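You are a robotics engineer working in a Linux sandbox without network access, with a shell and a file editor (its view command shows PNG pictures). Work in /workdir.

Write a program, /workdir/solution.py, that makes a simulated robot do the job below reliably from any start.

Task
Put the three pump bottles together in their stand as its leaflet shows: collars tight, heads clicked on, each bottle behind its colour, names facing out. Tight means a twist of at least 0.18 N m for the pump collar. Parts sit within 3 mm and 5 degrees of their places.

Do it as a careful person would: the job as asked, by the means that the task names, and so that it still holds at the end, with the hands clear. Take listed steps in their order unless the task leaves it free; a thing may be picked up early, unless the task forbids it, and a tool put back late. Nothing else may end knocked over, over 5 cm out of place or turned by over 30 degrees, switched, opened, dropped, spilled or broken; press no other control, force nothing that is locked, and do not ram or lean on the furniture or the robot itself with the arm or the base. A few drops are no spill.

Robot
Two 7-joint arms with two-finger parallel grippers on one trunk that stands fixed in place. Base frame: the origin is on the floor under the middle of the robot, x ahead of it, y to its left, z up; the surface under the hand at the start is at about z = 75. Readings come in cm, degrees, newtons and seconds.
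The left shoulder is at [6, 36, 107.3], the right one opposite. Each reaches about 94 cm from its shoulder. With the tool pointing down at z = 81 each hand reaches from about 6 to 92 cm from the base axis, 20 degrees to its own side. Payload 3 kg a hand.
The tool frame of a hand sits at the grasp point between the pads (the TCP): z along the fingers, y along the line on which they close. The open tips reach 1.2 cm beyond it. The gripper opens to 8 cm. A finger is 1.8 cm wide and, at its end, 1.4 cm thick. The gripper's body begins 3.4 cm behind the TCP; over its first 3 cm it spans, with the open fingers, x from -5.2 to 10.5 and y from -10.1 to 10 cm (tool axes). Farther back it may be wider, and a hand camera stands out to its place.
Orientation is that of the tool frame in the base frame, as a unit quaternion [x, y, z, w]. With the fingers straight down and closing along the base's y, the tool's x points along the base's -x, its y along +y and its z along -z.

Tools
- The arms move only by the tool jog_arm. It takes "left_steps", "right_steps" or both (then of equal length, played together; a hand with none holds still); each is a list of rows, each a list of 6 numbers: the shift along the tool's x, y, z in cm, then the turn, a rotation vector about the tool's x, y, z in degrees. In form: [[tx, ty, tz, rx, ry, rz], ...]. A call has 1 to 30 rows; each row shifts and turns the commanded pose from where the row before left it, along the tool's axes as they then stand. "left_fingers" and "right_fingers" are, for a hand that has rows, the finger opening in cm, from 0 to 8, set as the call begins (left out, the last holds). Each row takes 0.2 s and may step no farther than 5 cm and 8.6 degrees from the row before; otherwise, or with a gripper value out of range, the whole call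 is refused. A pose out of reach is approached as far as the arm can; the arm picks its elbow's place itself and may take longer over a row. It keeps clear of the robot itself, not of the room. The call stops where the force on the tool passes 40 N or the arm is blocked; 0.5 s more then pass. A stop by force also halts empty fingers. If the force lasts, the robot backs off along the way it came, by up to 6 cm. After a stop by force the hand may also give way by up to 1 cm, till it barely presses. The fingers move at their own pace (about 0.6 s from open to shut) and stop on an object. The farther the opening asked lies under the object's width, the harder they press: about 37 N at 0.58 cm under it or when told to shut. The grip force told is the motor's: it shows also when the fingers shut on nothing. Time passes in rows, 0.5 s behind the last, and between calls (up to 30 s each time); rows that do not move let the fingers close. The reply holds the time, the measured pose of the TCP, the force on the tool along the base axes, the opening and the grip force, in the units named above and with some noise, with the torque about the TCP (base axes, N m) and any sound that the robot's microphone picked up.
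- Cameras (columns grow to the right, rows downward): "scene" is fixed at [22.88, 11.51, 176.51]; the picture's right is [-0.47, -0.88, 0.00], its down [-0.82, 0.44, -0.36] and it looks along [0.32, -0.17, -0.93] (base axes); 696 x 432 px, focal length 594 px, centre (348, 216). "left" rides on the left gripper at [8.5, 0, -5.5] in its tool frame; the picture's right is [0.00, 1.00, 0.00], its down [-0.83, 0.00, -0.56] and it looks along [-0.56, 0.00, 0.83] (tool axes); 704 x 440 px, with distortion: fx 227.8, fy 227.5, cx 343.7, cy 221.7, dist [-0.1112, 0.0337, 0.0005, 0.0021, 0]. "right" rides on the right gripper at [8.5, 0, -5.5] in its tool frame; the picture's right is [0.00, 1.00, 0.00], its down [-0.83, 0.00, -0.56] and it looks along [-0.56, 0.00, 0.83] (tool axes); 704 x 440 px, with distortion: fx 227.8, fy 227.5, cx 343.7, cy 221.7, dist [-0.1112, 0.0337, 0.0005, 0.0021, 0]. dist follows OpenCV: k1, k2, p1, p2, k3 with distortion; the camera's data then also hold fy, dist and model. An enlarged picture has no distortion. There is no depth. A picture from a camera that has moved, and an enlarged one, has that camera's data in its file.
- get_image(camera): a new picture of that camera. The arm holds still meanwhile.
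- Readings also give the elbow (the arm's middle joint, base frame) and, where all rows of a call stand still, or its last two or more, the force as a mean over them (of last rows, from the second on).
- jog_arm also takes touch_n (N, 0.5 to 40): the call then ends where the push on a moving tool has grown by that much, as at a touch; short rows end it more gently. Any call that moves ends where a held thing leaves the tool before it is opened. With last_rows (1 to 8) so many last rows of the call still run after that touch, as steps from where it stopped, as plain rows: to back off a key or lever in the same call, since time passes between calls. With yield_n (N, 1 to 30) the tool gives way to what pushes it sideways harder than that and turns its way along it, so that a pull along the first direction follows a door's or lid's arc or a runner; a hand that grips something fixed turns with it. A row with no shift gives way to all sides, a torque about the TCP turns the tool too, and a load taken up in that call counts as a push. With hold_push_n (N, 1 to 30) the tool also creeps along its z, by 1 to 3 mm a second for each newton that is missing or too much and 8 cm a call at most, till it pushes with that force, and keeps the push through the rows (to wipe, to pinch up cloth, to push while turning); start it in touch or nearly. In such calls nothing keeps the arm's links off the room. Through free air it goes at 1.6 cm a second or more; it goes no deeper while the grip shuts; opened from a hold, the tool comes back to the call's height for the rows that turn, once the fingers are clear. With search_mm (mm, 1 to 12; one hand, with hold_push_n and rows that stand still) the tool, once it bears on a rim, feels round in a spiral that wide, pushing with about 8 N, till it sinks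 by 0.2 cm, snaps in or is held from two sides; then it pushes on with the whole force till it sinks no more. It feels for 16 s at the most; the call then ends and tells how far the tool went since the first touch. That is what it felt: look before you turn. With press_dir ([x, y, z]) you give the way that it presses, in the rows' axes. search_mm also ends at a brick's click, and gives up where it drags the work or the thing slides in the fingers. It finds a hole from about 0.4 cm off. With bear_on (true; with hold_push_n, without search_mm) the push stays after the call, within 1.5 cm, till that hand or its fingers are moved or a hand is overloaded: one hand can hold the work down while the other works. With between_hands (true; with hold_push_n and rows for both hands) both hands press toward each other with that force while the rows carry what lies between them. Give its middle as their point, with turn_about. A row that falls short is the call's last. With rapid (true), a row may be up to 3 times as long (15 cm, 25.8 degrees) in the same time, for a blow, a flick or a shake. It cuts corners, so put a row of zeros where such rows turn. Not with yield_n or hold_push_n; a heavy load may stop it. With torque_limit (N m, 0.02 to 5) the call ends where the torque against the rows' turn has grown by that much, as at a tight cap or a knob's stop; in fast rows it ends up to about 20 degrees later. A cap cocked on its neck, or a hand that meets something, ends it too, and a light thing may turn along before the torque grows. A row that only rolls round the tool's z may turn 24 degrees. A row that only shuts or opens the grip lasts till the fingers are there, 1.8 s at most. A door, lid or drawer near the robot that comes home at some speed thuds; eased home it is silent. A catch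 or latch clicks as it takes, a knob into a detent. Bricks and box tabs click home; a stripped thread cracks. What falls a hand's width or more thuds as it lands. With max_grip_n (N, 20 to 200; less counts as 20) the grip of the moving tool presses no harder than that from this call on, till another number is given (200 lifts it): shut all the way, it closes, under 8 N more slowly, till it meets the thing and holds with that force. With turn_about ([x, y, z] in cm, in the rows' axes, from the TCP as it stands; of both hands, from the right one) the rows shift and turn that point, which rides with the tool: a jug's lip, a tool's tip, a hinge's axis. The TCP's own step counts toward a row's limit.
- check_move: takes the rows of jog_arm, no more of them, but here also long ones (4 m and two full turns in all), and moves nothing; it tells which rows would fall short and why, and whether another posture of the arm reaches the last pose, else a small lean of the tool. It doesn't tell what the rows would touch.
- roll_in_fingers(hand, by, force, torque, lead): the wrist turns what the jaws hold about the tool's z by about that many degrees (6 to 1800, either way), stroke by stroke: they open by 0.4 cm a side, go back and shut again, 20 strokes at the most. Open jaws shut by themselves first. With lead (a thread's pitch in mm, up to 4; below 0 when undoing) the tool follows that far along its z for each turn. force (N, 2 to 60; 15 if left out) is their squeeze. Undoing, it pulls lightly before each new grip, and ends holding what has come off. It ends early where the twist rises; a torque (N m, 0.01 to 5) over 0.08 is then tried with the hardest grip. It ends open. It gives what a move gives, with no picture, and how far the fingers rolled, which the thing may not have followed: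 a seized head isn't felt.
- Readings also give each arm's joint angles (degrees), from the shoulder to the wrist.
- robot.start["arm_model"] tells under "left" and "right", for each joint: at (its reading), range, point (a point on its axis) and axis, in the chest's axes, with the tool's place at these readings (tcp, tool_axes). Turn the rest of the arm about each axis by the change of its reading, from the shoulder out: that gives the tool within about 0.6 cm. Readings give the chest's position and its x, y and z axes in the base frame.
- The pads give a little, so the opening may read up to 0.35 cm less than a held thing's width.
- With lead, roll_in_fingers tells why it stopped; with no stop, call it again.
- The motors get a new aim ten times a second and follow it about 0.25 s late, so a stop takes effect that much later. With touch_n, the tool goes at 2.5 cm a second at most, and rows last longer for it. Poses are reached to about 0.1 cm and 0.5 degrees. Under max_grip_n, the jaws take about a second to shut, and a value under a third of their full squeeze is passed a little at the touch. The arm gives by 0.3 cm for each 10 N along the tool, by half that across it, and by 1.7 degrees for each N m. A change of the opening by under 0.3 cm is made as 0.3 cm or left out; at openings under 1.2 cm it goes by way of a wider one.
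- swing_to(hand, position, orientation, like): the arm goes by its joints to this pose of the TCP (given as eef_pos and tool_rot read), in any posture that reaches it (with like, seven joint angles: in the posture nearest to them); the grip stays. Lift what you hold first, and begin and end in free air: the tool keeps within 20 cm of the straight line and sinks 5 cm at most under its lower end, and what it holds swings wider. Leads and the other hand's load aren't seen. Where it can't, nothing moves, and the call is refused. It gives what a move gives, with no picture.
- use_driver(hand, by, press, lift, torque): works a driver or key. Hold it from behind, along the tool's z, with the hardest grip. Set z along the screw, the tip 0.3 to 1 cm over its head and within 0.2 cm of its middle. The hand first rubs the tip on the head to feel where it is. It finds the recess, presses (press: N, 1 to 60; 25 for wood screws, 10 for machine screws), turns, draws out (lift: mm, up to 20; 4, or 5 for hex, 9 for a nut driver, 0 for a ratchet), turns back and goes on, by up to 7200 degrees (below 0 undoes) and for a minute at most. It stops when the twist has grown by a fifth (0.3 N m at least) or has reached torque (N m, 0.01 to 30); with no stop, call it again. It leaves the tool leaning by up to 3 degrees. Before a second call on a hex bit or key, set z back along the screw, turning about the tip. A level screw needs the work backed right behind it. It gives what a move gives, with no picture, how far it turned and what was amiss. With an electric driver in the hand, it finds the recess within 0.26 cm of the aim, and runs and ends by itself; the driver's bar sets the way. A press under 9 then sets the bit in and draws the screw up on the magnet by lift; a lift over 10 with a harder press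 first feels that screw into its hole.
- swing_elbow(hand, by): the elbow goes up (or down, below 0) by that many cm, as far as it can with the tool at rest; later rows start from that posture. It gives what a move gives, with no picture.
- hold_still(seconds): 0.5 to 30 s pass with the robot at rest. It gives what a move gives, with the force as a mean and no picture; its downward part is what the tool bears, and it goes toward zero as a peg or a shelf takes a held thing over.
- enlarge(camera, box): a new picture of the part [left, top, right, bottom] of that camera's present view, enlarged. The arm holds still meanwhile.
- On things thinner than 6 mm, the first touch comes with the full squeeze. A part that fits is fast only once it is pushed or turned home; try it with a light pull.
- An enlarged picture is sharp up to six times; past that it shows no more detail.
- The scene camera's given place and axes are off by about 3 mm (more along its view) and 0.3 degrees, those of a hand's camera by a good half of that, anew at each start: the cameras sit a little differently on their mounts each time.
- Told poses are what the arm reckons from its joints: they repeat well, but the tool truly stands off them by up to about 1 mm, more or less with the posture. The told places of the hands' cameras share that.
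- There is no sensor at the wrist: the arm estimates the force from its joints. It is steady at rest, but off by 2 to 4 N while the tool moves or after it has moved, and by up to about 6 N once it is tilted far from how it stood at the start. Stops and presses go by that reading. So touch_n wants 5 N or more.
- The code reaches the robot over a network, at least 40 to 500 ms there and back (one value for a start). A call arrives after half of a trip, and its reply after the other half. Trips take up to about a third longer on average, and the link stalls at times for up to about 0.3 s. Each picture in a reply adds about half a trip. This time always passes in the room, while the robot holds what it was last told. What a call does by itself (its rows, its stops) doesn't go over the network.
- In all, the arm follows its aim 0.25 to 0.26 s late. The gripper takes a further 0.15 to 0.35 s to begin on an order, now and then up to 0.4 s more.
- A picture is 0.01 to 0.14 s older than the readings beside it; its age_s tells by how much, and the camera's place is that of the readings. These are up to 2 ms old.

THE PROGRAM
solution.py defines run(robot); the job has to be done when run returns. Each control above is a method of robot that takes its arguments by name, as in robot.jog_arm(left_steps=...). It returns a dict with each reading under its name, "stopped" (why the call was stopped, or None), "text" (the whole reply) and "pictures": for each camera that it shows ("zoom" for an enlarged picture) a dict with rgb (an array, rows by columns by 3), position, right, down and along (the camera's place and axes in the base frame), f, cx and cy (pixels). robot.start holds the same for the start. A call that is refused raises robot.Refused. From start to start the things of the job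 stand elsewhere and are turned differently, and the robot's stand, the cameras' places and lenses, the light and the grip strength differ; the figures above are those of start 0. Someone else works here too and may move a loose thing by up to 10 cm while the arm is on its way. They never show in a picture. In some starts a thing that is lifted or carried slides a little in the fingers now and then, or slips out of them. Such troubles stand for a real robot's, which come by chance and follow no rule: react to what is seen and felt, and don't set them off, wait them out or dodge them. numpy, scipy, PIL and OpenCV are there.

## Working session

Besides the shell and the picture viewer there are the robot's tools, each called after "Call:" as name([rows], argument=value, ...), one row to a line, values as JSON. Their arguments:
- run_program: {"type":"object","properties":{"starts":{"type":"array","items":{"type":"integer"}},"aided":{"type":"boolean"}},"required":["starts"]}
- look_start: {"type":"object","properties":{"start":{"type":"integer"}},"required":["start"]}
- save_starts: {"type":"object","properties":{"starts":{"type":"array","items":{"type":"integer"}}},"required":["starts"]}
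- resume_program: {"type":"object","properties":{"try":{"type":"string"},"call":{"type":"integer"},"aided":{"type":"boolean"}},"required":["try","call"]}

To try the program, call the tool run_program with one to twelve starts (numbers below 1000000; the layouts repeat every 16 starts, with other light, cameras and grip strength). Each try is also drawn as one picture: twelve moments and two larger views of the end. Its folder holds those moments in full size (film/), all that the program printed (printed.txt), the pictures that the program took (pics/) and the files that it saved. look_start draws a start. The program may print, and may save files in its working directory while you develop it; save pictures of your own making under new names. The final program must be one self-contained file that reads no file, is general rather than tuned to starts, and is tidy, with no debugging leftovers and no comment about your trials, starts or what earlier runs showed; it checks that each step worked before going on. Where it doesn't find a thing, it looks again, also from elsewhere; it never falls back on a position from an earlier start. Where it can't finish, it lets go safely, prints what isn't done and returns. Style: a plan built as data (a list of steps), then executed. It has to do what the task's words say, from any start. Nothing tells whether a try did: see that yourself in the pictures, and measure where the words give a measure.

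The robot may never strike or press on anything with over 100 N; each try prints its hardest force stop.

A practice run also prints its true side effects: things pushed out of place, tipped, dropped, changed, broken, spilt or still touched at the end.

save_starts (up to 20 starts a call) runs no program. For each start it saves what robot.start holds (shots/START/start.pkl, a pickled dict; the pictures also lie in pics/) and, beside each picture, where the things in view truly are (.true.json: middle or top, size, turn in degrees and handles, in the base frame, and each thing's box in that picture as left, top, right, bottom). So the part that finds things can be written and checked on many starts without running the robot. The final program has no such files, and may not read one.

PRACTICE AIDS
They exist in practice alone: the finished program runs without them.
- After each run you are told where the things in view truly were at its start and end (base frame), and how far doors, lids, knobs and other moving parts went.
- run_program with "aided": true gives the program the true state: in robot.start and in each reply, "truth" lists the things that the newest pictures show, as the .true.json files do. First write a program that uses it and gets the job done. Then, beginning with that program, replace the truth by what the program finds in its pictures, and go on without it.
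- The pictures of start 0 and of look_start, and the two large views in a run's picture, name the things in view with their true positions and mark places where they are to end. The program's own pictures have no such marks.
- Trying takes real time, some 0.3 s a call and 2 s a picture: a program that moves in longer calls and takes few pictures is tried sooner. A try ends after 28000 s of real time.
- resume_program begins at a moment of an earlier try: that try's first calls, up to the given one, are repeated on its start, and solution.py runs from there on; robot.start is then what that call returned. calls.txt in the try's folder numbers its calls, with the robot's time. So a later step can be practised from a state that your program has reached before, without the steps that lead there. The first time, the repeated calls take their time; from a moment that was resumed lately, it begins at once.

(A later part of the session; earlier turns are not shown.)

```bash
cd /workdir; cat src/30_vision.py src/40_kinds.py
```

```text
# ---------------------------------------------------------------- pictures and model fitting

# An enlarged picture draws things a little smaller than its stated focal length says.
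FOCAL_SCALE = 0.994


def camera_of(picture):
    u, _, v = np.linalg.svd(np.column_stack([picture[k] for k in ("right", "down", "along")]))
    return Pose(picture["position"], u @ v)


class View:
    """An undistorted picture with its camera's pose; `screens` are the bodies that block the sight."""

    def __init__(self, picture, camera, screens=()):
        self.rgb = np.asarray(picture["rgb"], np.float32)
        self.camera = camera
        self.f = FOCAL_SCALE * picture["f"]
        self.centre = np.array([picture["cx"], picture["cy"]], float) - 0.5
        self.size = np.array(self.rgb.shape[1::-1])
        self.screens = list(screens)
        self._smooth, self._tensor = {}, {}

    def behind(self, bodies):
        view = copy.copy(self)
        view.screens = self.screens + list(bodies)
        return view

    def project(self, points):
        local = (np.asarray(points, float) - self.camera.p) @ self.camera.R
        return local[..., :2] / np.maximum(local[..., 2:], 0.5) * self.f + self.centre

    def scale(self, point):
        """Pixels per cm at a point."""
        return self.f / max((point - self.camera.p) @ self.camera.R[:, 2], 1.0)

    def shows(self, points, border=3):
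        pixels = self.project(points)
        seen = np.all((pixels >= border) & (pixels <= self.size - 1 - border), axis=-1)
        seen &= (points - self.camera.p) @ self.camera.R[:, 2] > 1
        for shape, pose in self.screens:
            back = pose.inverse()
            seen &= ~shape.hides(back(points), back(self.camera.p))
        return seen

    def smooth(self, blur):
        if blur not in self._smooth:
            self._smooth[blur] = cv2.GaussianBlur(self.rgb, (0, 0), blur)
        return self._smooth[blur]

    def colours(self, pixels, blur=1.0):
        image, where = self.smooth(blur), np.moveaxis(np.asarray(pixels)[..., ::-1], -1, 0)
        return np.stack([map_coordinates(image[..., c], where, order=1, mode="nearest") for c in range(3)], axis=-1)

    def tensor(self, blur):
        """Per pixel, the three terms that give the squared relative contrast in any direction."""
        if blur not in self._tensor:
            image = self.smooth(blur)
            level = (image.mean(axis=2, keepdims=True) + 25) * 8 / math.hypot(blur, 1)
            gx, gy = (cv2.Sobel(image, cv2.CV_32F, *d) / level for d in ((1, 0), (0, 1)))
            self._tensor[blur] = np.stack([(gx * gx).mean(2), (gx * gy).mean(2), (gy * gy).mean(2)], axis=-1)
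        return self._tensor[blur]

    def mask(self, bodies):
        mask = np.zeros(self.size[::-1], np.uint8)
        for points in (pose(solid.points) for shape, pose in bodies for solid in shape.solids):
            points = points[(points - self.camera.p) @ self.camera.R[:, 2] > 0.5]
            if len(points) > 2:
                cv2.fillConvexPoly(mask, cv2.convexHull((self.project(points) * 16).round().astype(np.int32)), 1, shift=4)
        return mask

    @cached_property
    def tints(self):
        """Per pixel: lightness, blueness and greenness."""
        red, green, blue = np.moveaxis(np.log(self.smooth(1.0) + 4), -1, 0)
        return np.dstack([(red + green + blue) / 3, blue - red, green - (red + blue) / 2])

    def sample(self, image, points):
        """The values of an image at the pixels of points; NaN outside the picture."""
        columns, rows = np.moveaxis(self.project(points).round().astype(int), -1, 0)
        inside = (columns >= 0) & (columns < self.size[0]) & (rows >= 0) & (rows < self.size[1])
        values = image[rows * inside, columns * inside]
        values[~inside] = np.nan
        return values


@dataclass
class Edges:
    """Sample points on the edges of a shape that a view should show."""
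    local: np.ndarray
    pixels: np.ndarray
    normals: np.ndarray
    outline: np.ndarray


def edges_of(shape, pose, view, spacing=6.0):
    spacing = max(spacing / view.scale(pose(shape.middle)), shape.radius / 90)
    lines = list(shape.marks)
    for solid in shape.solids + shape.holes:
        lines += [np.vstack([solid.rings[k], solid.rings[k][:1]]) for k in solid.creases]
    for solid in shape.solids:
        hull = cv2.convexHull(view.project(pose(solid.points)).astype(np.float32), returnPoints=False)[:, 0]
        chain = []
        for a, b in zip(hull, np.roll(hull, -1)):
            if solid.ring_of[a] != solid.ring_of[b] or solid.ring_of[a] not in solid.creases:
                chain += [b] if chain else [a, b]
            elif chain:
                lines.append(solid.points[chain])
                chain = []
        if chain:
            lines.append(solid.points[chain])
    local, directions = (np.vstack(part) for part in zip(*(along(line, spacing) for line in lines)))
    keep = view.shows(pose(local)) & ~shape.hides(local, pose.inverse()(view.camera.p))
    local, directions = local[keep], directions[keep]
    pixels = view.project(pose(local))
    tangents = unit(view.project(pose(local + 0.01 * directions)) - pixels)
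    normals = tangents[:, ::-1] * (1, -1)
    mask = view.mask([(shape, pose)])
    ahead, behind = (mask[tuple((pixels + s * normals).round().astype(int).clip(0, view.size - 1).T[::-1])] for s in (2.5, -2.5))
    normals[ahead > behind] *= -1
    return Edges(local, pixels, normals, ahead != behind)


def contrast(view, pixels, normals, blur):
    """How clearly, from 0 to 1, the picture has an edge of the given direction at each pixel."""
    columns, rows = (np.clip(pixels[..., k].round().astype(int), 0, view.size[k] - 1) for k in (0, 1))
    xx, xy, yy = np.moveaxis(view.tensor(blur)[rows, columns], -1, 0)
    nx, ny = normals[..., 0], normals[..., 1]
    across = np.maximum(xx * nx * nx + 2 * xy * nx * ny + yy * ny * ny, 0)
    strength = np.maximum(np.sqrt(across) - 1.5 * np.sqrt(np.maximum(xx + yy - across, 0)), 0)
    return strength / (strength + 0.04)


def edge_scores(shape, pose, shifts, views, blur):
    """The edge support of a pose after each of many small shifts."""
    total, weight = np.zeros(len(shifts)), 1e-6
    for view in views:
        edges = edges_of(shape, pose, view, spacing=3.0 * blur)
        every = len(edges.local) // 200 + 1
        weights = np.where(edges.outline[::every], 1.0, 0.6)
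        pixels = view.project(pose(edges.local[::every]) + shifts[:, None])
        total += contrast(view, pixels, edges.normals[::every], blur) @ weights
        weight += weights.sum()
    return total / weight


def find_edges(view, edges, reach):
    """Along each normal, the offset in pixels of the most likely edge, and its clarity."""
    blur = 1.0 if reach < 7 else 2.0
    steps = np.arange(-math.ceil(reach) - 2, math.ceil(reach) + 3.0)
    tangents = edges.normals[:, ::-1] * (1, -1)
    line = edges.pixels[:, None] + steps[:, None] * edges.normals[:, None]
    profile = np.mean([view.colours(line + s * tangents[:, None], blur) for s in (-1.5, 0, 1.5)], axis=0)
    slope = np.sqrt(((profile[:, 2:] - profile[:, :-2]) ** 2).mean(axis=2)) / 2
    left, middle, right = slope[:, :-2], slope[:, 1:-1], slope[:, 2:]
    peaks = np.where((middle >= left) & (middle > right), middle, 0)
    best = (peaks * np.exp(-(steps[2:-2] / reach) ** 2)).argmax(axis=1)
    a, b, c, peak = (part[np.arange(len(best)), best] for part in (left, middle, right, peaks))
    offsets = steps[2:-2][best] + np.clip(0.5 * (a - c) / np.minimum(a - 2 * b + c, -1e-6), -0.5, 0.5)
    strength = np.maximum(peak * math.hypot(blur, 1) - 0.8, 0) / (profile.mean(axis=(1, 2)) + 25)
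    return offsets, strength / (strength + 0.04)


def twisted(pose, twist, frame):
    """The pose shifted (cm) and turned (degrees) along the axes of a frame, about its origin."""
    return frame @ Pose(twist[:3], Rotation.from_rotvec(np.radians(twist[3:])).as_matrix()) @ frame.inverse() @ pose


def edge_slopes(view, points, normals, frame):
    """Pixels that edge points move along their normals for each cm and degree of a twist."""
    local = (points - view.camera.p) @ view.camera.R
    depth = local[:, 2:]
    pull = np.hstack([normals, -(normals * local[:, :2]).sum(axis=1, keepdims=True) / depth]) * view.f / depth
    pull = pull @ view.camera.R.T
    return np.hstack([pull @ frame.R, np.radians(np.cross(points - frame.p, pull)) @ frame.R])


def refine(shape, pose, views, spread, frame=None, reaches=(8, 5, 3, 2.5, 2.5)):
    """Fit a pose to the edges in views; `spread` tells how far it may be off in the six ways of `frame`.

    A seventh unknown lets the whole outline swell a little, so that this isn't taken for a change of distance.
    """
    frame = frame or Pose(pose(shape.middle), pose.R)
    stiffness = np.diag(1 / np.maximum([*spread, 0.015], 1e-4) ** 2)
    start, twist = pose, np.zeros(7)
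    for reach in reaches:
        slopes, offsets, clarity = [], [], []
        for view in views:
            edges = edges_of(shape, pose, view)
            if len(edges.local):
                offset, clear = find_edges(view, edges, reach)
                swell = edges.outline * view.scale(pose(shape.middle))
                slopes.append(np.column_stack([edge_slopes(view, pose(edges.local), edges.normals, frame), swell]))
                offsets.append(offset - swell * twist[6])
                clarity.append(clear)
        if not slopes:
            break
        slopes, offsets, clarity = np.vstack(slopes), np.concatenate(offsets), np.concatenate(clarity)
        step = np.zeros(7)
        for _ in range(4):
            weights = 0.2 * clarity / (1 + ((offsets - slopes @ step) / (0.35 * reach)) ** 2)
            weighted = slopes.T * weights
            step = np.linalg.solve(weighted @ slopes + stiffness, weighted @ offsets - stiffness @ twist)
        twist += step
        pose = twisted(start, twist[:6], frame)
    return pose


def support(shape, pose, views):
    """The share of a shape's edges (of its outline, mostly) that the views bear out."""
    total, weight = 0.0, 1e-6
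    for view in views:
        edges = edges_of(shape, pose, view)
        if len(edges.local):
            slack = max(1.0, 0.03 * view.scale(pose(shape.middle)))
            clear = np.max([contrast(view, edges.pixels + s * slack * edges.normals, edges.normals, 1.0)
                            for s in (-1, -0.5, 0, 0.5, 1)], axis=0)
            weights = np.where(edges.outline, 1.0, 0.4)
            total += np.clip(clear / 0.5, 0, 1) @ weights
            weight += weights.sum()
    return total / weight


def locate(shape, poses, views, reach, spread, tries=1):
    """Fit a shape near one of some poses, each of which may be off by `reach` cm along the three axes."""
    scale = max(view.scale(poses[0](shape.middle)) for view in views)
    blur = float(np.clip(round(max(reach) * scale / 12), 1, 4))
    step = max(1.3 * blur / scale, max(reach) / 15)
    shifts = step * np.array(list(product(*(range(-round(r / step), round(r / step) + 1) for r in reach))))
    scores = np.array([edge_scores(shape, pose, shifts, views, blur) for pose in poses])
    scores *= 1 - 0.1 * np.linalg.norm(shifts, axis=1) / max(reach)
    fits = []
    for _ in range(tries):
        which, shift = np.unravel_index(scores.argmax(), scores.shape)
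        fits.append(refine(shape, poses[which].shifted(shifts[shift]), views, spread, reaches=(3 + 3 * blur, 3 + blur, 3, 2.5)))
        scores[which, np.linalg.norm(shifts - shifts[shift], axis=1) < 0.22] = 0
    return max(fits, key=lambda pose: support(shape, pose, views)) if tries > 1 else fits[0]


# ---------------------------------------------------------------- the kinds of parts

# Lightness, blueness and greenness against the board's wood: means, then spreads.
PAINTS = {"board": ((0.0, 0.0, 0.0), (0.35, 0.08, 0.022)),
          "shade": ((-0.6, 0.03, 0.0), (0.3, 0.13, 0.035)),
          "table": ((-0.4, -0.4, 0.08), (0.4, 0.2, 0.06)),
          "holder": ((-0.1, 0.0, -0.08), (0.35, 0.12, 0.03)),
          "dark": ((-0.9, 0.45, -0.08), (0.4, 0.2, 0.05)),
          "grey": ((-0.1, 0.45, -0.07), (0.35, 0.13, 0.03)),
          "white": ((0.7, 0.42, -0.06), (0.35, 0.13, 0.03)),
          "amber": ((-0.5, -1.35, 0.56), (0.35, 0.45, 0.2)),
          "cream": ((0.05, -0.08, 0.085), (0.35, 0.11, 0.028)),
          "blue": ((-0.8, 0.65, -0.29), (0.4, 0.3, 0.09)),
          "teal": ((-0.4, 1.0, 0.28), (0.4, 0.3, 0.12))}

DOWN = np.diag([-1.0, 1.0, -1.0])


def hand_at(place, yaw=0.0, tilt=0.0):
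    """A tool pose: fingers down and camera toward the robot, then tilted (camera up) and turned."""
    return Pose(place, turn(Z, yaw) @ DOWN @ turn(Y, tilt))


@dataclass(frozen=True, eq=False)
class Grip:
    """A tool pose in a part's frame. Grips that cost 3 or more serve only to stand a fallen part up."""
    tool: Pose
    width: float
    cost: float

    def fits(self, opening):
        return max(self.width - 0.45, 0.07) < opening < self.width + 0.3


def grips_across(width, level, spins=(0,), tilts=(0,), cost=0.0):
    """Grips across a part's axis that bring the lowest corner of the fingers down to a level."""
    grips = []
    for spin, tilt in product(spins, tilts):
        lean = math.radians(tilt)
        corner = 0.65 * abs(math.cos(lean)) + 0.9 * abs(math.sin(lean))
        for back in (0.0, 0.3, 0.6) if tilt else (0.0,):
            pads = hand_at((0, 0, level + corner), spin, tilt) @ Pose((0, 0, -0.6))
            aside = turn(Z, spin) @ X * math.copysign(back, tilt)
            grips.append(Grip(pads.shifted(aside), width, cost + abs(tilt) / 30 + back))
    return grips


def grips_on_wall(width, x, y, z, tilts):
    """Grips on a long wall near its ends, with the wrist leaning out beyond that end."""
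    return [Grip(hand_at((x, end * y, z), 90 * end, tilt), width, abs(tilt - tilts[0]) / 10)
            for end in (1, -1) for tilt in tilts]


@dataclass(frozen=True, eq=False)
class Kind:
    """`period` is the turn about its axis after which it is the same; `rests` are the ways it can lie, best first."""
    name: str
    shape: Shape
    paints: tuple
    period: float
    rests: tuple
    grips: tuple = ()
    stands: bool = True     # whether it can stand upright by itself

    @property
    def round(self):
        return self.period < 30

    def likenesses(self, pose):
        return [pose @ Pose(R=turn(Z, spin)) for spin in np.arange(0, 360, self.period)]


def tipped(axis, *angles):
    return tuple(turn(axis, angle) for angle in angles)


SLANTS = (0, 15, -15, 30, -30, 45, -45, 55, -55)
ALL_ROUND = tuple(range(-165, 181, 15))
BOTTLE_GRIPS = (*grips_across(2.72, 11.05, range(0, 90, 15), SLANTS[:5]), *grips_across(5.2, 7.5, tilts=SLANTS, cost=3))

STAND_KIND = Kind("stand", STAND, ("grey", "white"), 360, tipped(Y, 0))
AMBER, CREAM, BLUE = (Kind(f"{paint} bottle", BOTTLE, (paint,), 90, tipped(Y, 0, 90), BOTTLE_GRIPS)
                      for paint in ("amber", "cream", "blue"))
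CHAMBER_KIND = Kind("chamber", CHAMBER, ("white", "grey"), 15, tipped(Y, 0, 85, 30, 60),
                    (*grips_across(1.95, 11.75, tilts=SLANTS), *grips_across(1.95, 9.2, tilts=ALL_ROUND, cost=3)), stands=False)
SPRING_KIND = Kind("spring", SPRING, ("dark", "grey"), 15, tipped(Y, 0, 90, 30, 60), grips_across(1.24, 1.75, tilts=SLANTS))
PISTON_KIND = Kind("piston", PISTON, ("teal",), 15, tipped(Y, 0, 95, 30, 60, 180),
                   (*grips_across(0.8, 2.5, tilts=SLANTS), *grips_across(1.38, 0.1, tilts=ALL_ROUND, cost=3)))
COLLAR_KIND = Kind("collar", COLLAR, ("dark", "grey"), 15, tipped(Y, 0, 90, 180),
                   (*grips_across(3.5, 1.1), *grips_across(3.5, 0.3, tilts=ALL_ROUND, cost=3)))
HEAD_KIND = Kind("head", HEAD, ("dark", "grey"), 360, tipped(Y, 0, -20, 180) + tipped(X, 90, -90),
                 (*grips_across(2.6, 0.85, (0, 180)), *grips_across(2.6, 0.85, (30, -30, 150, -150), cost=0.5),
                  *grips_across(2.6, 0.6, tilts=ALL_ROUND, cost=3)))
TRAY_KIND = Kind("drip tray", TRAY, ("white", "grey"), 180, tipped(Y, 0, 25, 90),
                 grips_on_wall(0.2, -1.33, 8.76, 2.4, (55, 58, 52)))
STRIP_KIND = Kind("name strip", STRIP, ("white", "grey"), 360, tipped(Y, 0, 90),
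                  grips_on_wall(0.4, 0, 9.3, 3.5, (50, 45, 55)))
KIT = (STAND_KIND, AMBER, BLUE, CREAM, TRAY_KIND, STRIP_KIND,
       *3 * [CHAMBER_KIND], *3 * [PISTON_KIND], *3 * [COLLAR_KIND], *3 * [HEAD_KIND], *3 * [SPRING_KIND])
```

```bash
cd /workdir; cat src/50_search.py src/60_arm.py
```

```text
# ---------------------------------------------------------------- finding things

def grid(xs, ys, z=0.0):
    return np.stack(np.broadcast_arrays(xs[:, None], ys[None, :], z), axis=-1).astype(float)


def find_board(views):
    """The pose of the pale board on the darker table, and how well the pictures bear it out."""
    rim, ways = along(ring(16, 40, 0, 0), 3.0)
    inward = np.cross(Z, ways)
    places = grid(np.arange(30.0, 85), np.arange(-30.0, 30), TABLE_LEVEL + BOARD_THICKNESS).reshape(-1, 1, 3)
    paleness = {view: np.where(view.mask(view.screens), np.nan, cv2.GaussianBlur(view.tints @ (0.5, 1, 0), (0, 0), 2)) for view in views}
    guesses = []
    for R in tipped(Z, *range(-12, 13, 2)):
        steps = [view.sample(pale, places + (rim + inward) @ R.T) - view.sample(pale, places + (rim - inward) @ R.T)
                 for view, pale in paleness.items()]
        scores = np.nansum(np.tanh(np.array(steps) / 0.2), axis=(0, 2))
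        guesses += [(scores[k], Pose(places[k, 0], R)) for k in np.argsort(-scores)[:12]]
    fits = [refine(BOARD, pose, views, (1, 1, 0.5, 0, 0, 2), reaches=(10, 8, 5, 3, 2.5))
            for _, pose in sorted(guesses, key=lambda guess: -guess[0])[:8]]
    return max(((pose, support(BOARD, pose, views)) for pose in fits), key=lambda fit: fit[1])


def floor_under(points, bodies):
    """The highest level of the bodies at each point's place."""
    levels = np.full(len(points), -np.inf)
    for shape, pose in bodies:
        local = pose.inverse()(points)
        over = np.flatnonzero(np.all((local[:, :2] > shape.low[:2]) & (local[:, :2] < shape.high[:2]), axis=1))
        for z in np.unique([solid.points[:, 2].max() for solid in shape.solids] + [hole.points[:, 2].min() for hole in shape.holes]):
            local[:, 2] = z - 0.01
            inside = over[shape.outside(local[over]) < 0]
            levels[inside] = np.maximum(levels[inside], pose.p[2] + z)
    return levels


def resting(shape, R):
    """The shape's pose when it stands so on level zero, with its middle over the origin."""
    return Pose(-(R @ shape.middle) * (1, 1, 0) - (shape.points @ R.T)[:, 2].min() * Z, R)


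class Search:
    """Finds things in a set of pictures: first where their colour fills space, then by their edges."""
    CELL = 0.3

    def __init__(self, views, board):
        self.board, self.views, self.shares = board, [], {}
        wood = board(grid(np.arange(-15.0, 15), np.arange(-39.0, 39)).reshape(-1, 3))
        means, spreads = np.float32(list(PAINTS.values())).transpose(1, 0, 2)
        for view in views:
            tints = view.sample(view.tints, wood[view.shows(wood)])
            if len(tints) > 50:
                tints = tints[np.abs(tints[:, 1] - np.percentile(tints[:, 1], 35)) < 0.15]
                off = (view.tints[::2, ::2, None] - np.median(tints, axis=0) - means) / spreads
                odds = (1 + (off ** 2).sum(axis=-1) / 6) ** -4.5 / spreads.prod(axis=1)
                self.shares[view] = odds / odds.sum(axis=-1, keepdims=True)
                self.views.append(view)
        self.cells = board(grid(np.arange(-21, 21, self.CELL), np.arange(-62, 62, self.CELL)))

    def painted(self, kind, stand, known):
        """For each view, how likely each pixel is of a kind's colours; NaN where that says nothing."""
        maps = {}
        for view in self.views:
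            share, ungrey = (cv2.warpAffine(self.shares[view] @ np.float32([paint in paints for paint in PAINTS]), 2.0 * np.eye(2, 3),
                                            tuple(map(int, view.size)), borderMode=cv2.BORDER_REPLICATE)
                             for paints in (kind.paints, set(kind.paints) - {"grey"}))
            blind = cv2.dilate(view.mask(view.screens + known), np.ones((3, 3))) | 1 - view.mask([(AIR, self.board)])
            maps[view] = np.where(blind, np.float32("nan"), np.where(cv2.dilate(view.mask(stand), np.ones((3, 3))), ungrey, share))
        return maps

    @staticmethod
    def fullness(maps, points):
        """How surely the colour fills each point, by all the views that show it."""
        votes = np.log(0.1 + 0.9 * np.array([view.sample(share, points) for view, share in maps.items()]))
        return np.exp((np.nansum(votes, axis=0) - 0.5) / (np.isfinite(votes).sum(axis=0) + 0.25))

    def sections(self, shape, pose):
        """Three levels through a shape, each with a pattern that rewards its inside and punishes its border."""
        span = self.CELL * np.arange(-(cells := math.ceil((shape.radius + 1) / self.CELL)), cells + 1)
        levels = np.linspace(0, pose(shape.points)[:, 2].max(), 14)[1:-1]
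        outside = np.array([shape.filled.outside(pose.inverse()(grid(span, span, z)).reshape(-1, 3)) for z in levels])
        outside = outside.reshape(len(levels), len(span), len(span))
        volume = np.cumsum((outside < 0.05).sum(axis=(1, 2)))
        for k in np.searchsorted(volume, volume[-1] * np.array([0.12, 0.5, 0.88])):
            inside, border = outside[k] < 0.05, (outside[k] > 0.3) & (outside[k] < 1.0)
            yield levels[k], np.float32(inside / inside.sum() - 0.8 * border / border.sum())

    def guesses(self, kind, maps, floor, count):
        """The likeliest poses of a kind for each way that it can lie, as (score, pose)."""
        found = []
        for R in kind.rests:
            rest = resting(kind.shape, R)
            layers = [(np.float32(self.fullness(maps, floor + level * Z)), pattern) for level, pattern in self.sections(kind.shape, rest)]
            middle = (len(layers[0][1]) - 1) / 2
            yaws = np.arange(0, kind.period if R[2, 2] > 0.99 else 360, 5 if kind.shape.radius > 8 else 15)
            scores = np.array([sum(cv2.filter2D(full, -1, cv2.warpAffine(pattern, cv2.getRotationMatrix2D((middle, middle), float(yaw), 1), pattern.shape))
                                   for full, pattern in layers) / 3 for yaw in yaws])
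            best = scores.max(axis=0)
            for _ in range(count):
                i, j = np.unravel_index(best.argmax(), best.shape)
                found.append((best[i, j], Pose(floor[i, j], self.board.R @ turn(Z, yaws[scores[:, i, j].argmax()])) @ rest))
                best[np.linalg.norm((floor - floor[i, j])[..., :2], axis=-1) < 0.5 + kind.shape.radius / 2] = -1
        return sorted(found, key=lambda guess: -guess[0])

    def best_views(self, shape, pose, known):
        points = pose(shape.skin[::len(shape.skin) // 30 + 1])
        views = [view.behind(known) for view in self.views]
        return sorted(views, key=lambda view: -view.shows(points).mean() * view.scale(pose(shape.middle)))[:4]

    def rating(self, kind, pose, maps, known):
        """From 0 to 1, how well the colours and the edges bear out a thing of a kind at a pose."""
        inside, around = [], []
        for view, share in maps.items():
            mask = view.mask([(kind.shape, pose)])
            inside.append(share[mask > 0])
            around.append(share[cv2.dilate(mask, np.ones((11, 11))) > cv2.dilate(mask, np.ones((3, 3)))])
        inside, around = (np.nansum(part) / (np.isfinite(part).sum() + 20) for part in map(np.concatenate, (inside, around)))
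        return max(inside - around, 0) * support(kind.shape, pose, self.best_views(kind.shape, pose, known))

    def confirm(self, kind, pose, stand, known):
        """Fit a thing anew where it is believed to be, as (rating, pose)."""
        return self.polish(kind, pose, self.painted(kind, stand, known), known, 0.5)

    def polish(self, kind, pose, maps, known, reach):
        views = self.best_views(kind.shape, pose, known)
        pose = locate(kind.shape, [pose], views, (reach, reach, 0), (0.5, 0.5, 0.5, 8, 8, 0 if kind.round else 10))
        return self.rating(kind, pose, maps, known) * (1 if pose.lean < 10 else 0.9), pose

    def find(self, kind, count, stand, known, refuted=()):
        """Up to `count` separate things of a kind, on the table, board or stand, as (rating, pose).

        Poses that a closer look has refuted come last.
        """
        maps, floor = self.painted(kind, stand, known), self.cells.copy()
        levels = floor_under(floor.reshape(-1, 3), [(SLAB, self.board)] + stand)
        floor[..., 2] = levels.reshape(floor.shape[:2]).clip(self.board.p[2] - BOARD_THICKNESS)
        guesses = self.guesses(kind, maps, floor, count + 2 + len(refuted))
        guesses = [pose for score, pose in guesses[:6 + 4 * (count + len(refuted))] if score > 0.4 * guesses[0][0]]
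        guesses += [pose.turned(Z, 180, pose(kind.shape.middle)) for pose in guesses if kind.period == 360 or pose.lean > 70]
        rated, found = [self.polish(kind, pose, maps, known, min(0.3 * kind.shape.radius, 1.8)) for pose in guesses], []

        def doubt(pose):
            return sum(np.linalg.norm(pose.p - other.p) < 0.8 and angle_between(pose.R[:, 2], other.R[:, 2]) < 15 for other in refuted)

        for rating, pose in sorted(rated, key=lambda guess: -guess[0] * 0.5 ** doubt(guess[1])):
            if all(np.linalg.norm((pose(kind.shape.middle) - other(kind.shape.middle))[:2]) > min(kind.shape.radius, 2) for _, other in found):
                found.append((rating, pose))
        trace("found", kind.name, [(round(q, 2), p.p.round(1).tolist(), round(p.lean)) for q, p in found[:count + 1]])
        return found[:count]


# ---------------------------------------------------------------- one arm

class Trouble(Exception):
    """Something did not go as planned."""


def heading(tool):
    return Pose(R=tool.R @ DOWN).yaw


class Arm:
    def __init__(self, robot, side):
        self.robot, self.side, self.sign = robot, side, 1 if side == "left" else -1
        self.shoulder = np.add(robot.start["chest position"], robot.start["arm_model"][side]["point"][0])
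        self.lens = robot.start["pictures"][side]
        self.rest = hand_at((42, 52 * self.sign, 110))
        self.held, self.hold, self.calibrated = None, None, False
        self.read(robot.start)
        self.aim, self.usual_joints = self.pose, self.joints
        self.mount = self.pose.inverse() @ camera_of(self.lens)

    def read(self, reply):
        self.pose = Pose(reply[f"{self.side}_eef_pos"], Rotation.from_quat(reply[f"{self.side}_tool_rot"]).as_matrix())
        self.force, self.torque, self.joints = (np.array(reply[f"{self.side}_{name}"]) for name in ("wrist_force", "torque", "joint angles"))
        self.opening, self.text = reply[f"{self.side}_grip_width"], reply["text"]
        self.gripping = reply[f"{self.side}_finger_force"] > 5
        if "left the tool" in (reply["stopped"] or ""):
            self.held = None
        return reply["stopped"]

    # ---- what it can reach and what room it takes

    def bearing(self, tool):
        """The heading at which the wrist's roll is in the middle of its range."""
        reach = tool.p - self.shoulder
        return math.degrees(math.atan2(reach[1], reach[0])) - 45 * self.sign

    def wrist(self, tool):
        """Where the middle of the wrist is, seen from the shoulder."""
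        axis = tool.R[:, 2]
        flange = tool.p - 21 * axis - self.shoulder
        return flange - 8.8 * unit(flange - (flange @ axis) * axis)

    def strain(self, tool):
        """How awkward a tool pose is; infinite if out of reach."""
        wrist, axis = self.wrist(tool), tool.R[:, 2]
        stretch, roll = np.linalg.norm(wrist), abs(wrap(heading(tool) - self.bearing(tool)))
        if stretch > 71 or stretch < 18 or roll > 145 or axis[2] > -0.42:
            return math.inf
        outward = unit(wrist * (1, 1, 0))
        forearm = angle_between(wrist, -Z) - math.degrees(math.acos((stretch ** 2 + 476) / (78.6 * stretch))) - 12
        bend = forearm - math.degrees(math.atan2(axis @ outward, -axis[2]))
        straight = max(20 - math.hypot(max(bend, 0), angle_between(axis, np.cross(Z, outward)) - 90), -bend, 0)
        return (abs(heading(tool)) / 240 + max(roll - 100, 0) / 45 + max(stretch - 66, 0) / 5 + straight / 15
                + max(-self.sign * tool.p[1], 0) / 60)

    def bodies(self, tool, opening, load=None):
        """The hand and wrist at a tool pose, with a load given as a shape and its pose in the tool frame."""
        inward = tool.inverse()(self.shoulder)
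        wrist = tool @ Pose(R=turn(Z, math.degrees(math.atan2(inward[1], inward[0]))))
        bodies = [(fingers_at(round(opening, 1)), tool), (PALM, tool), (CAMERA_HOUSING, tool), (WRIST, wrist)]
        return bodies + ([(load[0], tool @ load[1])] if load else [])

    @property
    def load(self):
        return self.held and (self.held.kind.shape, self.hold)

    def can_follow(self, poses):
        reply = self.robot.check_move(**{f"{self.side}_steps": self.rows(poses, math.inf)})
        if "fall short" in reply["text"]:
            trace("check_move", self.side, reply["text"][:300])
            return False
        return True

    # ---- moving

    def rows(self, poses, pace):
        """Rows from the present aim through some poses, none longer than `pace` cm."""
        rows, last = [], self.aim
        for pose in poses:
            distance, angle = last.gap(pose)
            count = max(1, math.ceil(distance / pace), math.ceil(angle / (4 + pace)))
            for k in range(count):
                rows.append(last.toward(pose, k / count).inverse() @ last.toward(pose, (k + 1) / count))
            last = pose
        return [[*row.p.tolist(), *Rotation.from_matrix(row.R).as_rotvec(degrees=True).tolist()] for row in rows]

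    def jog(self, poses, pace, **options):
        """Send the rows through some poses. Tells whether a touch that was asked for ended them."""
        rows = self.rows(poses, pace)
        options = {name: value for name, value in options.items() if value is not None}
        for first in range(0, len(rows), 30):
            stop = self.read(self.robot.jog_arm(**{f"{self.side}_steps": rows[first:first + 30]}, **options))
            if stop:
                trace("stop", self.side, stop[:90], self.pose.p, "for", poses[-1].p, self.force)
                self.aim = self.pose
                if "force on the tool changed" in stop:
                    return True
                raise Trouble(f"the {self.side} arm stopped: {stop}")
        self.aim = poses[-1]
        return False

    def go(self, *poses, pace=4.5, fingers=None, touch=None):
        """Move through some poses. Tells whether a touch of so many newtons ended the move."""
        touched = self.jog(poses, pace, touch_n=touch, **{f"{self.side}_fingers": fingers})
        distance, angle = self.pose.gap(self.aim)
        if distance > 0.5 or angle > 2 or "out of reach" in self.text:
            trace("short", self.side, self.pose.p, "for", self.aim.p, angle, self.joints)
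            self.aim = self.pose
            if distance > 2 or angle > 8:
                raise Trouble(f"the {self.side} arm fell short")
        return touched

    def settle(self, goal, point=(0, 0, 0), pace=1.0):
        """Bring the tool to a pose, and a point that rides with it to within the arm's play. Tells whether nothing held it back."""
        idle = self.force
        self.go(goal, goal, pace=pace)
        for _ in range(4):
            miss = goal(point) - self.pose(point)
            if np.linalg.norm(self.force - idle) > 9:
                return False
            if np.linalg.norm(miss[:2]) < 0.035 and abs(miss[2]) < 0.07 and self.pose.gap(goal)[1] < 0.6:
                break
            self.aim = self.pose.toward(goal, 0.25)
            self.go(goal, goal)
        trace("settled", _, goal(point) - self.pose(point), self.pose.gap(goal)[1])
        return self.pose.gap(goal)[0] < 0.3

    def press(self, stride, most):
        """Push straight down stride by stride, up to a force. Yields the force after each stride."""
        start, idle = self.pose, self.force[2]
        for _ in range(30):
            pose = self.aim.shifted(0.5 * (start.p - self.pose.p) * (1, 1, 0) - stride * Z)
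            self.jog([pose] * 3, 1.0)
            trace("press", self.pose.p, self.force, "snap" in self.text)
            yield self.force[2] - idle
            if self.force[2] - idle > most:
                return

    def ease(self):
        """Stop pushing, but stay."""
        self.jog([raised(self.pose, -0.05)], 0.3)

    @property
    def wandered(self):
        """Whether the elbow or the wrist has drifted far from its usual posture."""
        return np.any(np.abs(self.joints - self.usual_joints)[[0, 2, 4]] > (50, 55, 80))

    def limber_up(self):
        with suppress(self.robot.Refused):
            self.read(self.robot.swing_to(hand=self.side, position=self.rest.p.tolist(), like=self.usual_joints.tolist(),
                                          orientation=Rotation.from_matrix(self.rest.R).as_quat().tolist()))
            trace("swung", self.side, self.pose, self.joints)
            self.aim = self.pose

    def set_fingers(self, opening):
        self.go(self.aim, fingers=opening)

    # ---- looking

    def enlarge(self, box):
        picture = self.robot.enlarge(camera=self.side, box=[round(v) for v in box])["pictures"]["zoom"]
        return View(picture, self.pose @ self.mount, self.bodies(self.pose, self.opening)[:2])

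    def look_at(self, points):
        """An enlarged picture that holds some points."""
        local = (self.pose @ self.mount).inverse()(points)
        flat = (local[:, :2] / np.maximum(local[:, 2:], 1)).clip(-1.7, 1.7)
        square = (flat ** 2).sum(axis=1, keepdims=True)
        k1, k2 = self.lens.get("dist", (0, 0))[:2]
        pixels = flat * (1 + k1 * square + k2 * square ** 2) * self.lens["f"] + (self.lens["cx"], self.lens["cy"])
        size = np.array(self.lens["rgb"].shape[1::-1])
        half = size / 2 * np.clip(((np.ptp(pixels, axis=0) + 30) / size).max(), 0.2, 1)
        middle = np.clip((pixels.min(axis=0) + pixels.max(axis=0)) / 2, half, size - half)
        return self.enlarge([*(middle - half), *(middle + half)])

    def own(self, view):
        """A view of this hand's camera in the tool frame."""
        view = copy.copy(view)
        view.camera, view.screens = self.mount, [(shape, Pose()) for shape, _ in view.screens[:2]]
        return view

    def glance(self):
        """A picture of the held thing, in the tool frame."""
        return self.own(self.look_at(margin((self.pose @ self.hold)(self.held.kind.shape.points), 1.0)))

    def calibrate(self):
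        """Find from the picture of the open fingers how the camera sits on the hand. Tells how well that went."""
        lines = finger_lines(self.opening)
        view = self.own(self.look_at(self.pose(np.vstack([1.35 * lines.points, lines.points]))))
        view.screens = []
        shifts = np.array(list(product(np.arange(-0.6, 0.61, 0.05), repeat=3)))
        pose = Pose(shifts[edge_scores(lines, Pose(), shifts, [view], 2.0).argmax()])
        pose = refine(lines, pose, [view], (0.3, 0.3, 0.3, 0, 0, 0.3), frame=self.mount, reaches=(5, 3, 2.5, 2.5))
        quality = support(lines, pose, [view])
        trace("calibrated", self.side, pose, quality)
        if quality > 0.7:
            self.mount = pose.inverse() @ self.mount
        return quality > 0.7
```

```bash
cd /workdir; cat src/65_plan.py src/70_routes.py
```

```text
# ---------------------------------------------------------------- the plan

@dataclass(frozen=True, eq=False)
class Step:
    """One part and its seat in the stand's frame. All heights are of the part's foot over that seat."""
    kind: Kind
    seat: tuple
    rim: float              # where it meets what it goes into
    hosts: tuple = ()       # what guides it, in turn; the stand if nothing else
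    stop: float = 0.0       # where plain lowering ends
    fall: float = 0.0       # from where it may drop home, if the fingers can't follow
    tight: bool = False     # whether it has to be pressed in
    finish: str = None      # what makes it fast

    def __str__(self):
        slot = {PITCH: " (left)", 0: " (middle)", -PITCH: " (right)"}[self.seat[1]] if self.hosts else ""
        return f"{self.finish or 'put in'} the {self.kind.name}{slot}"


SLOTS = ((AMBER, PITCH), (CREAM, 0), (BLUE, -PITCH))

# In the order of the leaflet.
PLAN = [
    *(Step(bottle, (0, y, 0.8), rim=2.7) for bottle, y in SLOTS),
    *(Step(CHAMBER_KIND, (0, y, 1.8), rim=11.4, hosts=(bottle,)) for bottle, y in SLOTS),
    *(Step(SPRING_KIND, (0, y, 10.2), rim=4.2, hosts=(CHAMBER_KIND,), fall=3.6) for _, y in SLOTS),
    *(Step(PISTON_KIND, (0, y, 13.2), rim=1.2, hosts=(CHAMBER_KIND,), tight=True) for _, y in SLOTS),
    *(Step(COLLAR_KIND, (0, y, 12.0), rim=5.4, hosts=(PISTON_KIND, bottle), stop=0.6, finish="tighten") for bottle, y in SLOTS),
    *(Step(HEAD_KIND, (0, y, 16.35), rim=1.05, hosts=(PISTON_KIND, COLLAR_KIND), stop=1.0, finish="click on") for _, y in SLOTS),
    Step(TRAY_KIND, (-5.28, 0, 1.6), rim=0.75),
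    Step(STRIP_KIND, (-7.76, 0, 1.6), rim=0.75, fall=0.3),
]


# ---------------------------------------------------------------- what is known of the table

@dataclass(eq=False)
class Thing:
    kind: Kind
    pose: Pose = None       # None while it is in a hand or lost

    @property
    def body(self):
        return self.kind.shape, self.pose

    @property
    def middle(self):
        return self.pose(self.kind.shape.middle)

    @property
    def points(self):
        return self.pose(self.kind.shape.points)

    @property
    def top(self):
        return self.pose(self.kind.shape.high[2] * Z)


def tidied(kind, pose):
    """The same pose, upright if it nearly is; a round thing is spun so that its y is level."""
    if pose.lean < 5:
        R = turn(Z, 0 if kind.round else pose.yaw)
    elif kind.round and pose.lean < 175:
        level = unit(np.cross(Z, pose.R[:, 2]))
        R = np.column_stack([np.cross(level, pose.R[:, 2]), level, pose.R[:, 2]])
    else:
        R = DOWN if kind.round else pose.R
    return Pose(pose(kind.shape.middle) - R @ kind.shape.middle, R)


class Bench:
    def __init__(self):
        self.board = None
        self.things = [Thing(kind) for kind in KIT]
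        self.stand = self.things[0]
        self.placed = {}
        self.refuted = {kind: [] for kind in KIT}

    def loose(self, kind=None):
        return [thing for thing in self.things[1:] if thing not in self.placed.values() and kind in (None, thing.kind)]

    def bodies(self, but=()):
        return [thing.body for thing in self.things if thing.pose and thing not in but]

    def fixtures(self):
        return [(shape, self.board) for shape in FIXTURES]

    def furniture(self):
        return self.fixtures() + [(shape, self.board) for shape in (SLAB, TABLE, BACKDROP)]

    def hosts(self, step):
        slot = {thing.kind: thing for other, thing in self.placed.items() if other.seat[:2] == step.seat[:2]}
        return [slot[kind] for kind in step.hosts] or [self.stand]

    def seat(self, step, host=None):
        """Where a step's part belongs: by the stand, or under the top of a host as that really stands."""
        seat = self.stand.pose @ Pose(step.seat)
        if host in (None, self.stand):
            return seat
        own = next(other for other, thing in self.placed.items() if thing is host)
        return Pose(host.top + (step.seat[2] - own.seat[2] - host.kind.shape.high[2]) * Z, seat.R)

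    def move(self, thing, pose):
        """Note a thing's new pose; the stand takes along what is in it."""
        if thing is self.stand and thing.pose:
            for part in self.placed.values():
                part.pose = pose @ thing.pose.inverse() @ part.pose
        thing.pose = pose

    def lose(self, thing):
        """Note that a thing is not where it was believed to be."""
        self.refuted[thing.kind].append(thing.pose)
        thing.pose = None
        self.placed = {step: other for step, other in self.placed.items() if other is not thing}

    def update(self, views):
        """Check in wide pictures that the loose things are where they were, and search for those that are not."""
        self.board = refine(BOARD, self.board, views, (0.3, 0.3, 0.3, 0, 0, 0.5), reaches=(4, 3, 2.5))
        search = Search(views, self.board)
        rating, pose = search.confirm(STAND_KIND, self.stand.pose, [], self.bodies([self.stand])) if self.stand.pose else (0, None)
        if rating < 0.35:
            (rating, pose), = search.find(STAND_KIND, 1, [], [])
        if rating < 0.25:
            return
        self.move(self.stand, tidied(STAND_KIND, pose))
        for thing in self.loose():
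            if thing.pose:
                rating, pose = search.confirm(thing.kind, thing.pose, [self.stand.body], self.bodies([self.stand, thing]))
                thing.pose = tidied(thing.kind, pose) if rating > 0.3 else None
        for kind in dict.fromkeys(KIT[1:]):
            lost = [thing for thing in self.loose(kind) if not thing.pose]
            found = search.find(kind, len(lost), [self.stand.body], self.bodies([self.stand]), self.refuted[kind]) if lost else []
            for thing, (rating, pose) in zip(lost, found):
                thing.pose = tidied(kind, pose) if rating > 0.2 else None


# ---------------------------------------------------------------- choosing grips and ways

def sweep(poses, spacing):
    """Poses along a path, about `spacing` cm apart at the hand's ends."""
    yield poses[0]
    for a, b in zip(poses, poses[1:]):
        distance, angle = a.gap(b)
        count = math.ceil((distance + angle / 5) / spacing)
        yield from (a.toward(b, k / count) for k in range(1, count + 1))


def lowest(bodies):
    return min(pose(shape.points)[:, 2].min() for shape, pose in bodies)


class Router:
    """Finds clear ways for an arm with a given opening and load: up, across and down."""

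    def __init__(self, arm, obstacles, opening, load=None, skyline=0.0):
        self.arm, self.obstacles, self.opening, self.load, self.skyline = arm, obstacles, opening, load, skyline

    def room(self, poses, enough, needed=0.0):
        for pose in sweep(poses, max(enough, 1.2)):
            enough = self.obstacles.clearance(self.arm.bodies(pose, self.opening, self.load), enough)
            if enough < needed:
                break
        return enough

    def crossing(self, start, goal):
        """Poses from start to goal that roll the wrist the way that it can go."""
        first, last = (self.arm.bearing(tool) + wrap(heading(tool) - self.arm.bearing(tool)) for tool in (start, goal))
        unturned = start.turned(Z, -first), goal.turned(Z, -last)
        shares = np.linspace(0, 1, 2 + int(abs(last - first) / 70))
        return [unturned[0].toward(unturned[1], share).turned(Z, first + share * (last - first)) for share in shares]

    def way_up(self, pose):
        """The pose, and if something hangs over it, a pose beside it from which the hand can rise."""
        needed = min(self.room([pose], 0.9), 0.8) - 0.15
        for aside in (None, -X, -Y, Y, unit(-X - Y), unit(Y - X), X):
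            way = [pose] if aside is None else [pose, pose.shifted(4 * aside)]
            if self.room(way + [raised(way[-1], 20)], 1.5, needed) >= needed:
                return way
        return [pose, pose]

    def route(self, start, goal):
        """Legs, each a list of poses, from start to goal; None if there is no way."""
        if self.arm.strain(goal) == math.inf or self.room([goal], 0.3) < 0.1:
            return None
        near = start.gap(goal)[0] < 9 and start.gap(goal)[1] < 20
        needed = min(self.room([start], 1.5), self.room([goal], 1.5)) - 0.1
        if near and self.room([start, goal], 1.5, needed) >= needed:
            return [[start, goal]]
        out, back = self.way_up(start), self.way_up(goal)
        hanging = max(pose.p[2] - lowest(self.arm.bodies(pose, self.opening, self.load)) for pose in (start, goal))
        safe = max(min(start.p[2], goal.p[2]), 0 if near else self.skyline + hanging + 1.5)
        for level in [*np.arange(safe, 114, 2.0), *np.arange(safe - 2, min(start.p[2], goal.p[2]) - 2, -2.0)]:
            across = self.crossing(*(at_level(pose, max(level, pose.p[2])) for pose in (out[-1], back[-1])))
            ahead = [pose for pose in sweep(across, 6) if pose.gap(start)[0] > 3]
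            if all(self.arm.strain(pose) < math.inf for pose in ahead) and self.room(across, 2.5, 1.8) >= 1.8:
                legs = [out, [out[-1], across[0]], across, [across[-1], back[-1]], back[::-1]]
                return [leg for leg in legs if len(leg) > 2 or max(leg[0].gap(leg[-1])) > 0.01]
        return None


@dataclass
class Grasp:
    """An arm's way to take a thing: `hold` is the thing's pose in the tool frame."""
    arm: Arm
    thing: Thing
    grip: Grip
    hold: Pose
    opening: float

    @property
    def tool(self):
        return self.thing.pose @ self.hold.inverse()

    @property
    def upright_tool(self):
        """The tool pose if the thing is taken to stand exactly upright."""
        upright, point = Pose(R=turn(Z, self.thing.pose.yaw)), self.hold.inverse().p
        return Pose(self.thing.pose(point) - upright(point), upright.R) @ self.hold.inverse()

    @property
    def hover(self):
        """The tool pose with the fingertips just over the thing."""
        return raised(self.tool, self.thing.points[:, 2].max() + 1.5 - lowest([(fingers_at(1.0), self.tool)]))


@dataclass
class Transfer:
    """A grasp, and the likeness of the goal (as a spin) and the height over it at which the thing is let go."""
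    grasp: Grasp
    goal: Pose
    spin: Pose
    height: float = 0.0
    rim: float = 0.0

    def tool(self, goal, height, hold=None):
        return raised(goal @ self.spin, height) @ (hold or self.grasp.hold).inverse()


class Planner:
    def __init__(self, bench, arms):
        self.bench, self.arms = bench, arms

    def obstacles(self, arm, but=(), extra=()):
        idle = [body for other in self.arms if other is not arm for body in other.bodies(other.rest, 8.0)]
        return Obstacles(self.bench.furniture() + self.bench.bodies(but) + idle + list(extra))

    def router(self, arm, opening, load=None, but=()):
        tops = [thing.points[:, 2].max() for thing in self.bench.loose() if thing.pose and thing not in but]
        return Router(arm, self.obstacles(arm, but), opening, load, max(tops, default=0))

    @staticmethod
    def ranked(arm, grip, poses):
        """The reachable ones of some poses of a thing, as (cost, pose), easiest first."""
        costs = [(arm.strain(pose @ grip.tool) + 6 * abs((pose.R @ grip.tool.R)[2, 1]), pose) for pose in poses]
        return sorted((pair for pair in costs if pair[0] < 6), key=lambda pair: pair[0])

    def grasps(self, arm, thing, grip, extra=()):
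        """The clear ways to take a thing with a grip, best first; `extra` are bodies yet to come."""
        obstacles = self.obstacles(arm, extra=extra)
        others = Obstacles(self.bench.fixtures() + self.bench.bodies([thing]) + list(extra))
        found = []
        for cost, pose in self.ranked(arm, grip, thing.kind.likenesses(thing.pose)):
            if len(found) > 1 and cost > sorted(pair[0] for pair in found)[1]:
                break
            for slack in (1.6, 1.0):
                grasp = Grasp(arm, thing, grip, (pose @ grip.tool).inverse() @ thing.pose, min(grip.width + slack, 8.0))
                way = [grasp.tool, grasp.hover]
                if Router(arm, obstacles, grasp.opening).room(way, 0.3, 0.08) >= 0.08:
                    found.append((cost + 1.6 - slack + 3 * (1 - Router(arm, others, grasp.opening).room(way, 1.0)), grasp))
                    break
        return [grasp for _, grasp in sorted(found, key=lambda pair: pair[0])]

    def handiness(self, thing, extra=()):
        """The cost of the simplest grip that can take a thing."""
        grips = sorted(thing.kind.grips, key=lambda grip: grip.cost)
        return next((grip.cost for grip, arm in product(grips, self.arms) if self.grasps(arm, thing, grip, extra)), 9.0)

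    def releases(self, arm, thing, grip, goal, rim, fall):
        """The clear ways to let a thing go at a goal, best first, as (pose of the thing, height)."""
        router = Router(arm, self.obstacles(arm, [thing]), min(grip.width + 1.0, 8.0))
        for _, pose in self.ranked(arm, grip, thing.kind.likenesses(goal)):
            tool = pose @ grip.tool
            height = next((h for h in np.arange(0, fall + 0.01, 0.1) if router.room([raised(tool, h)], 0.3) >= 0.12), None)
            if height is not None and router.room([raised(tool, height), raised(tool, rim + 3)], 0.3, 0.1) >= 0.1:
                yield pose, height

    def transfers(self, thing, goal, rim=0.0, fall=0.0, dearest=3.0, extra=()):
        """The ways to bring a thing to a goal in one grip, best first."""
        options = []
        for arm, grip in product(self.arms, thing.kind.grips):
            if grip.cost < dearest and (picks := self.ranked(arm, grip, thing.kind.likenesses(thing.pose))):
                if puts := self.ranked(arm, grip, thing.kind.likenesses(goal)):
                    options.append((grip.cost + picks[0][0] + puts[0][0], arm, grip))
        for _, arm, grip in sorted(options, key=lambda option: option[0]):
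            if grasps := self.grasps(arm, thing, grip, extra)[:2]:
                for (pose, height), grasp in product(islice(self.releases(arm, thing, grip, goal, rim, fall), 2), grasps):
                    yield Transfer(grasp, goal, goal.inverse() @ pose @ grip.tool @ grasp.hold, height, rim)

    def for_step(self, thing, step, extra=()):
        return self.transfers(thing, self.bench.seat(step), step.rim, max(step.fall, step.stop), extra=extra)

    def lifted(self, arm, tool, load, but=()):
        """The tool pose at which a load that was just taken has come free."""
        obstacles = self.obstacles(arm, but)
        rise = next((h for h in np.arange(2.5, 16, 1.5) if obstacles.clearance([(load[0], raised(tool, h) @ load[1])], 1) > 0.6), 2.5)
        return raised(tool, rise)

    def path(self, transfer):
        """The tool poses of a whole transfer; None if there is no clear way."""
        grasp, arm, thing = transfer.grasp, transfer.grasp.arm, transfer.grasp.thing
        load = thing.kind.shape, grasp.hold
        lifted = self.lifted(arm, grasp.tool, load, [thing])
        there = self.router(arm, grasp.opening).route(arm.aim, grasp.hover)
        back = there and self.router(arm, grasp.grip.width, load, [thing]).route(lifted, transfer.tool(transfer.goal, transfer.rim + 3))
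        if not back:
            return None
        there, back = ([pose for leg in legs for pose in leg[1:]] for legs in (there, back))
        return [*there, grasp.tool, lifted, *back, transfer.tool(transfer.goal, transfer.height)]

    def free_spots(self, thing, R, extra=()):
        """Poses at which a thing can be set down on the board with room around it, best first."""
        shape, board = thing.kind.shape, self.bench.board
        others = Obstacles(self.bench.fixtures() + self.bench.bodies([thing]) + list(extra))
        spots = []
        for x, y in product(np.arange(-13.5, 12, 2.5), np.arange(-35, 36, 2.5)):
            pose = board @ Pose((x, y, 0)) @ resting(shape, R)
            if np.all(np.abs(board.inverse()(pose(shape.points))[:, :2]) < (15.5, 39.5)):
                if (room := others.clearance([(shape, pose)], 5)) > 1.2:
                    spots.append((np.linalg.norm(pose.p[:2] - (48, 0)) / 8 - room, pose))
        chosen = []
        for _, pose in sorted(spots, key=lambda pair: pair[0]):
            if all(pose.gap(other)[0] > 4.5 for other in chosen):
                chosen.append(pose)
        return chosen

    def stagings(self, thing, step, extra=()):
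        """Transfers to free spots from which a thing can go to its seat, then any that lay it on its side."""
        kind = thing.kind
        lying = [turn(Z, yaw) @ R for R in kind.rests if abs(R[2, 2]) < 0.2 for yaw in (180, 90, 270, 0)]
        for R in [np.eye(3)] if kind.stands else lying:
            for spot in self.free_spots(thing, R, extra)[:8 if kind.stands else 3]:
                was, thing.pose = thing.pose, spot
                useful = next(self.for_step(thing, step, extra), None)
                thing.pose = was
                if useful:
                    yield from islice(self.transfers(thing, spot, fall=0.5, dearest=9), 6)
        for R in lying:
            for spot in self.free_spots(thing, R, extra)[:2]:
                yield from islice(self.transfers(thing, spot, fall=0.5, dearest=9), 4)
```

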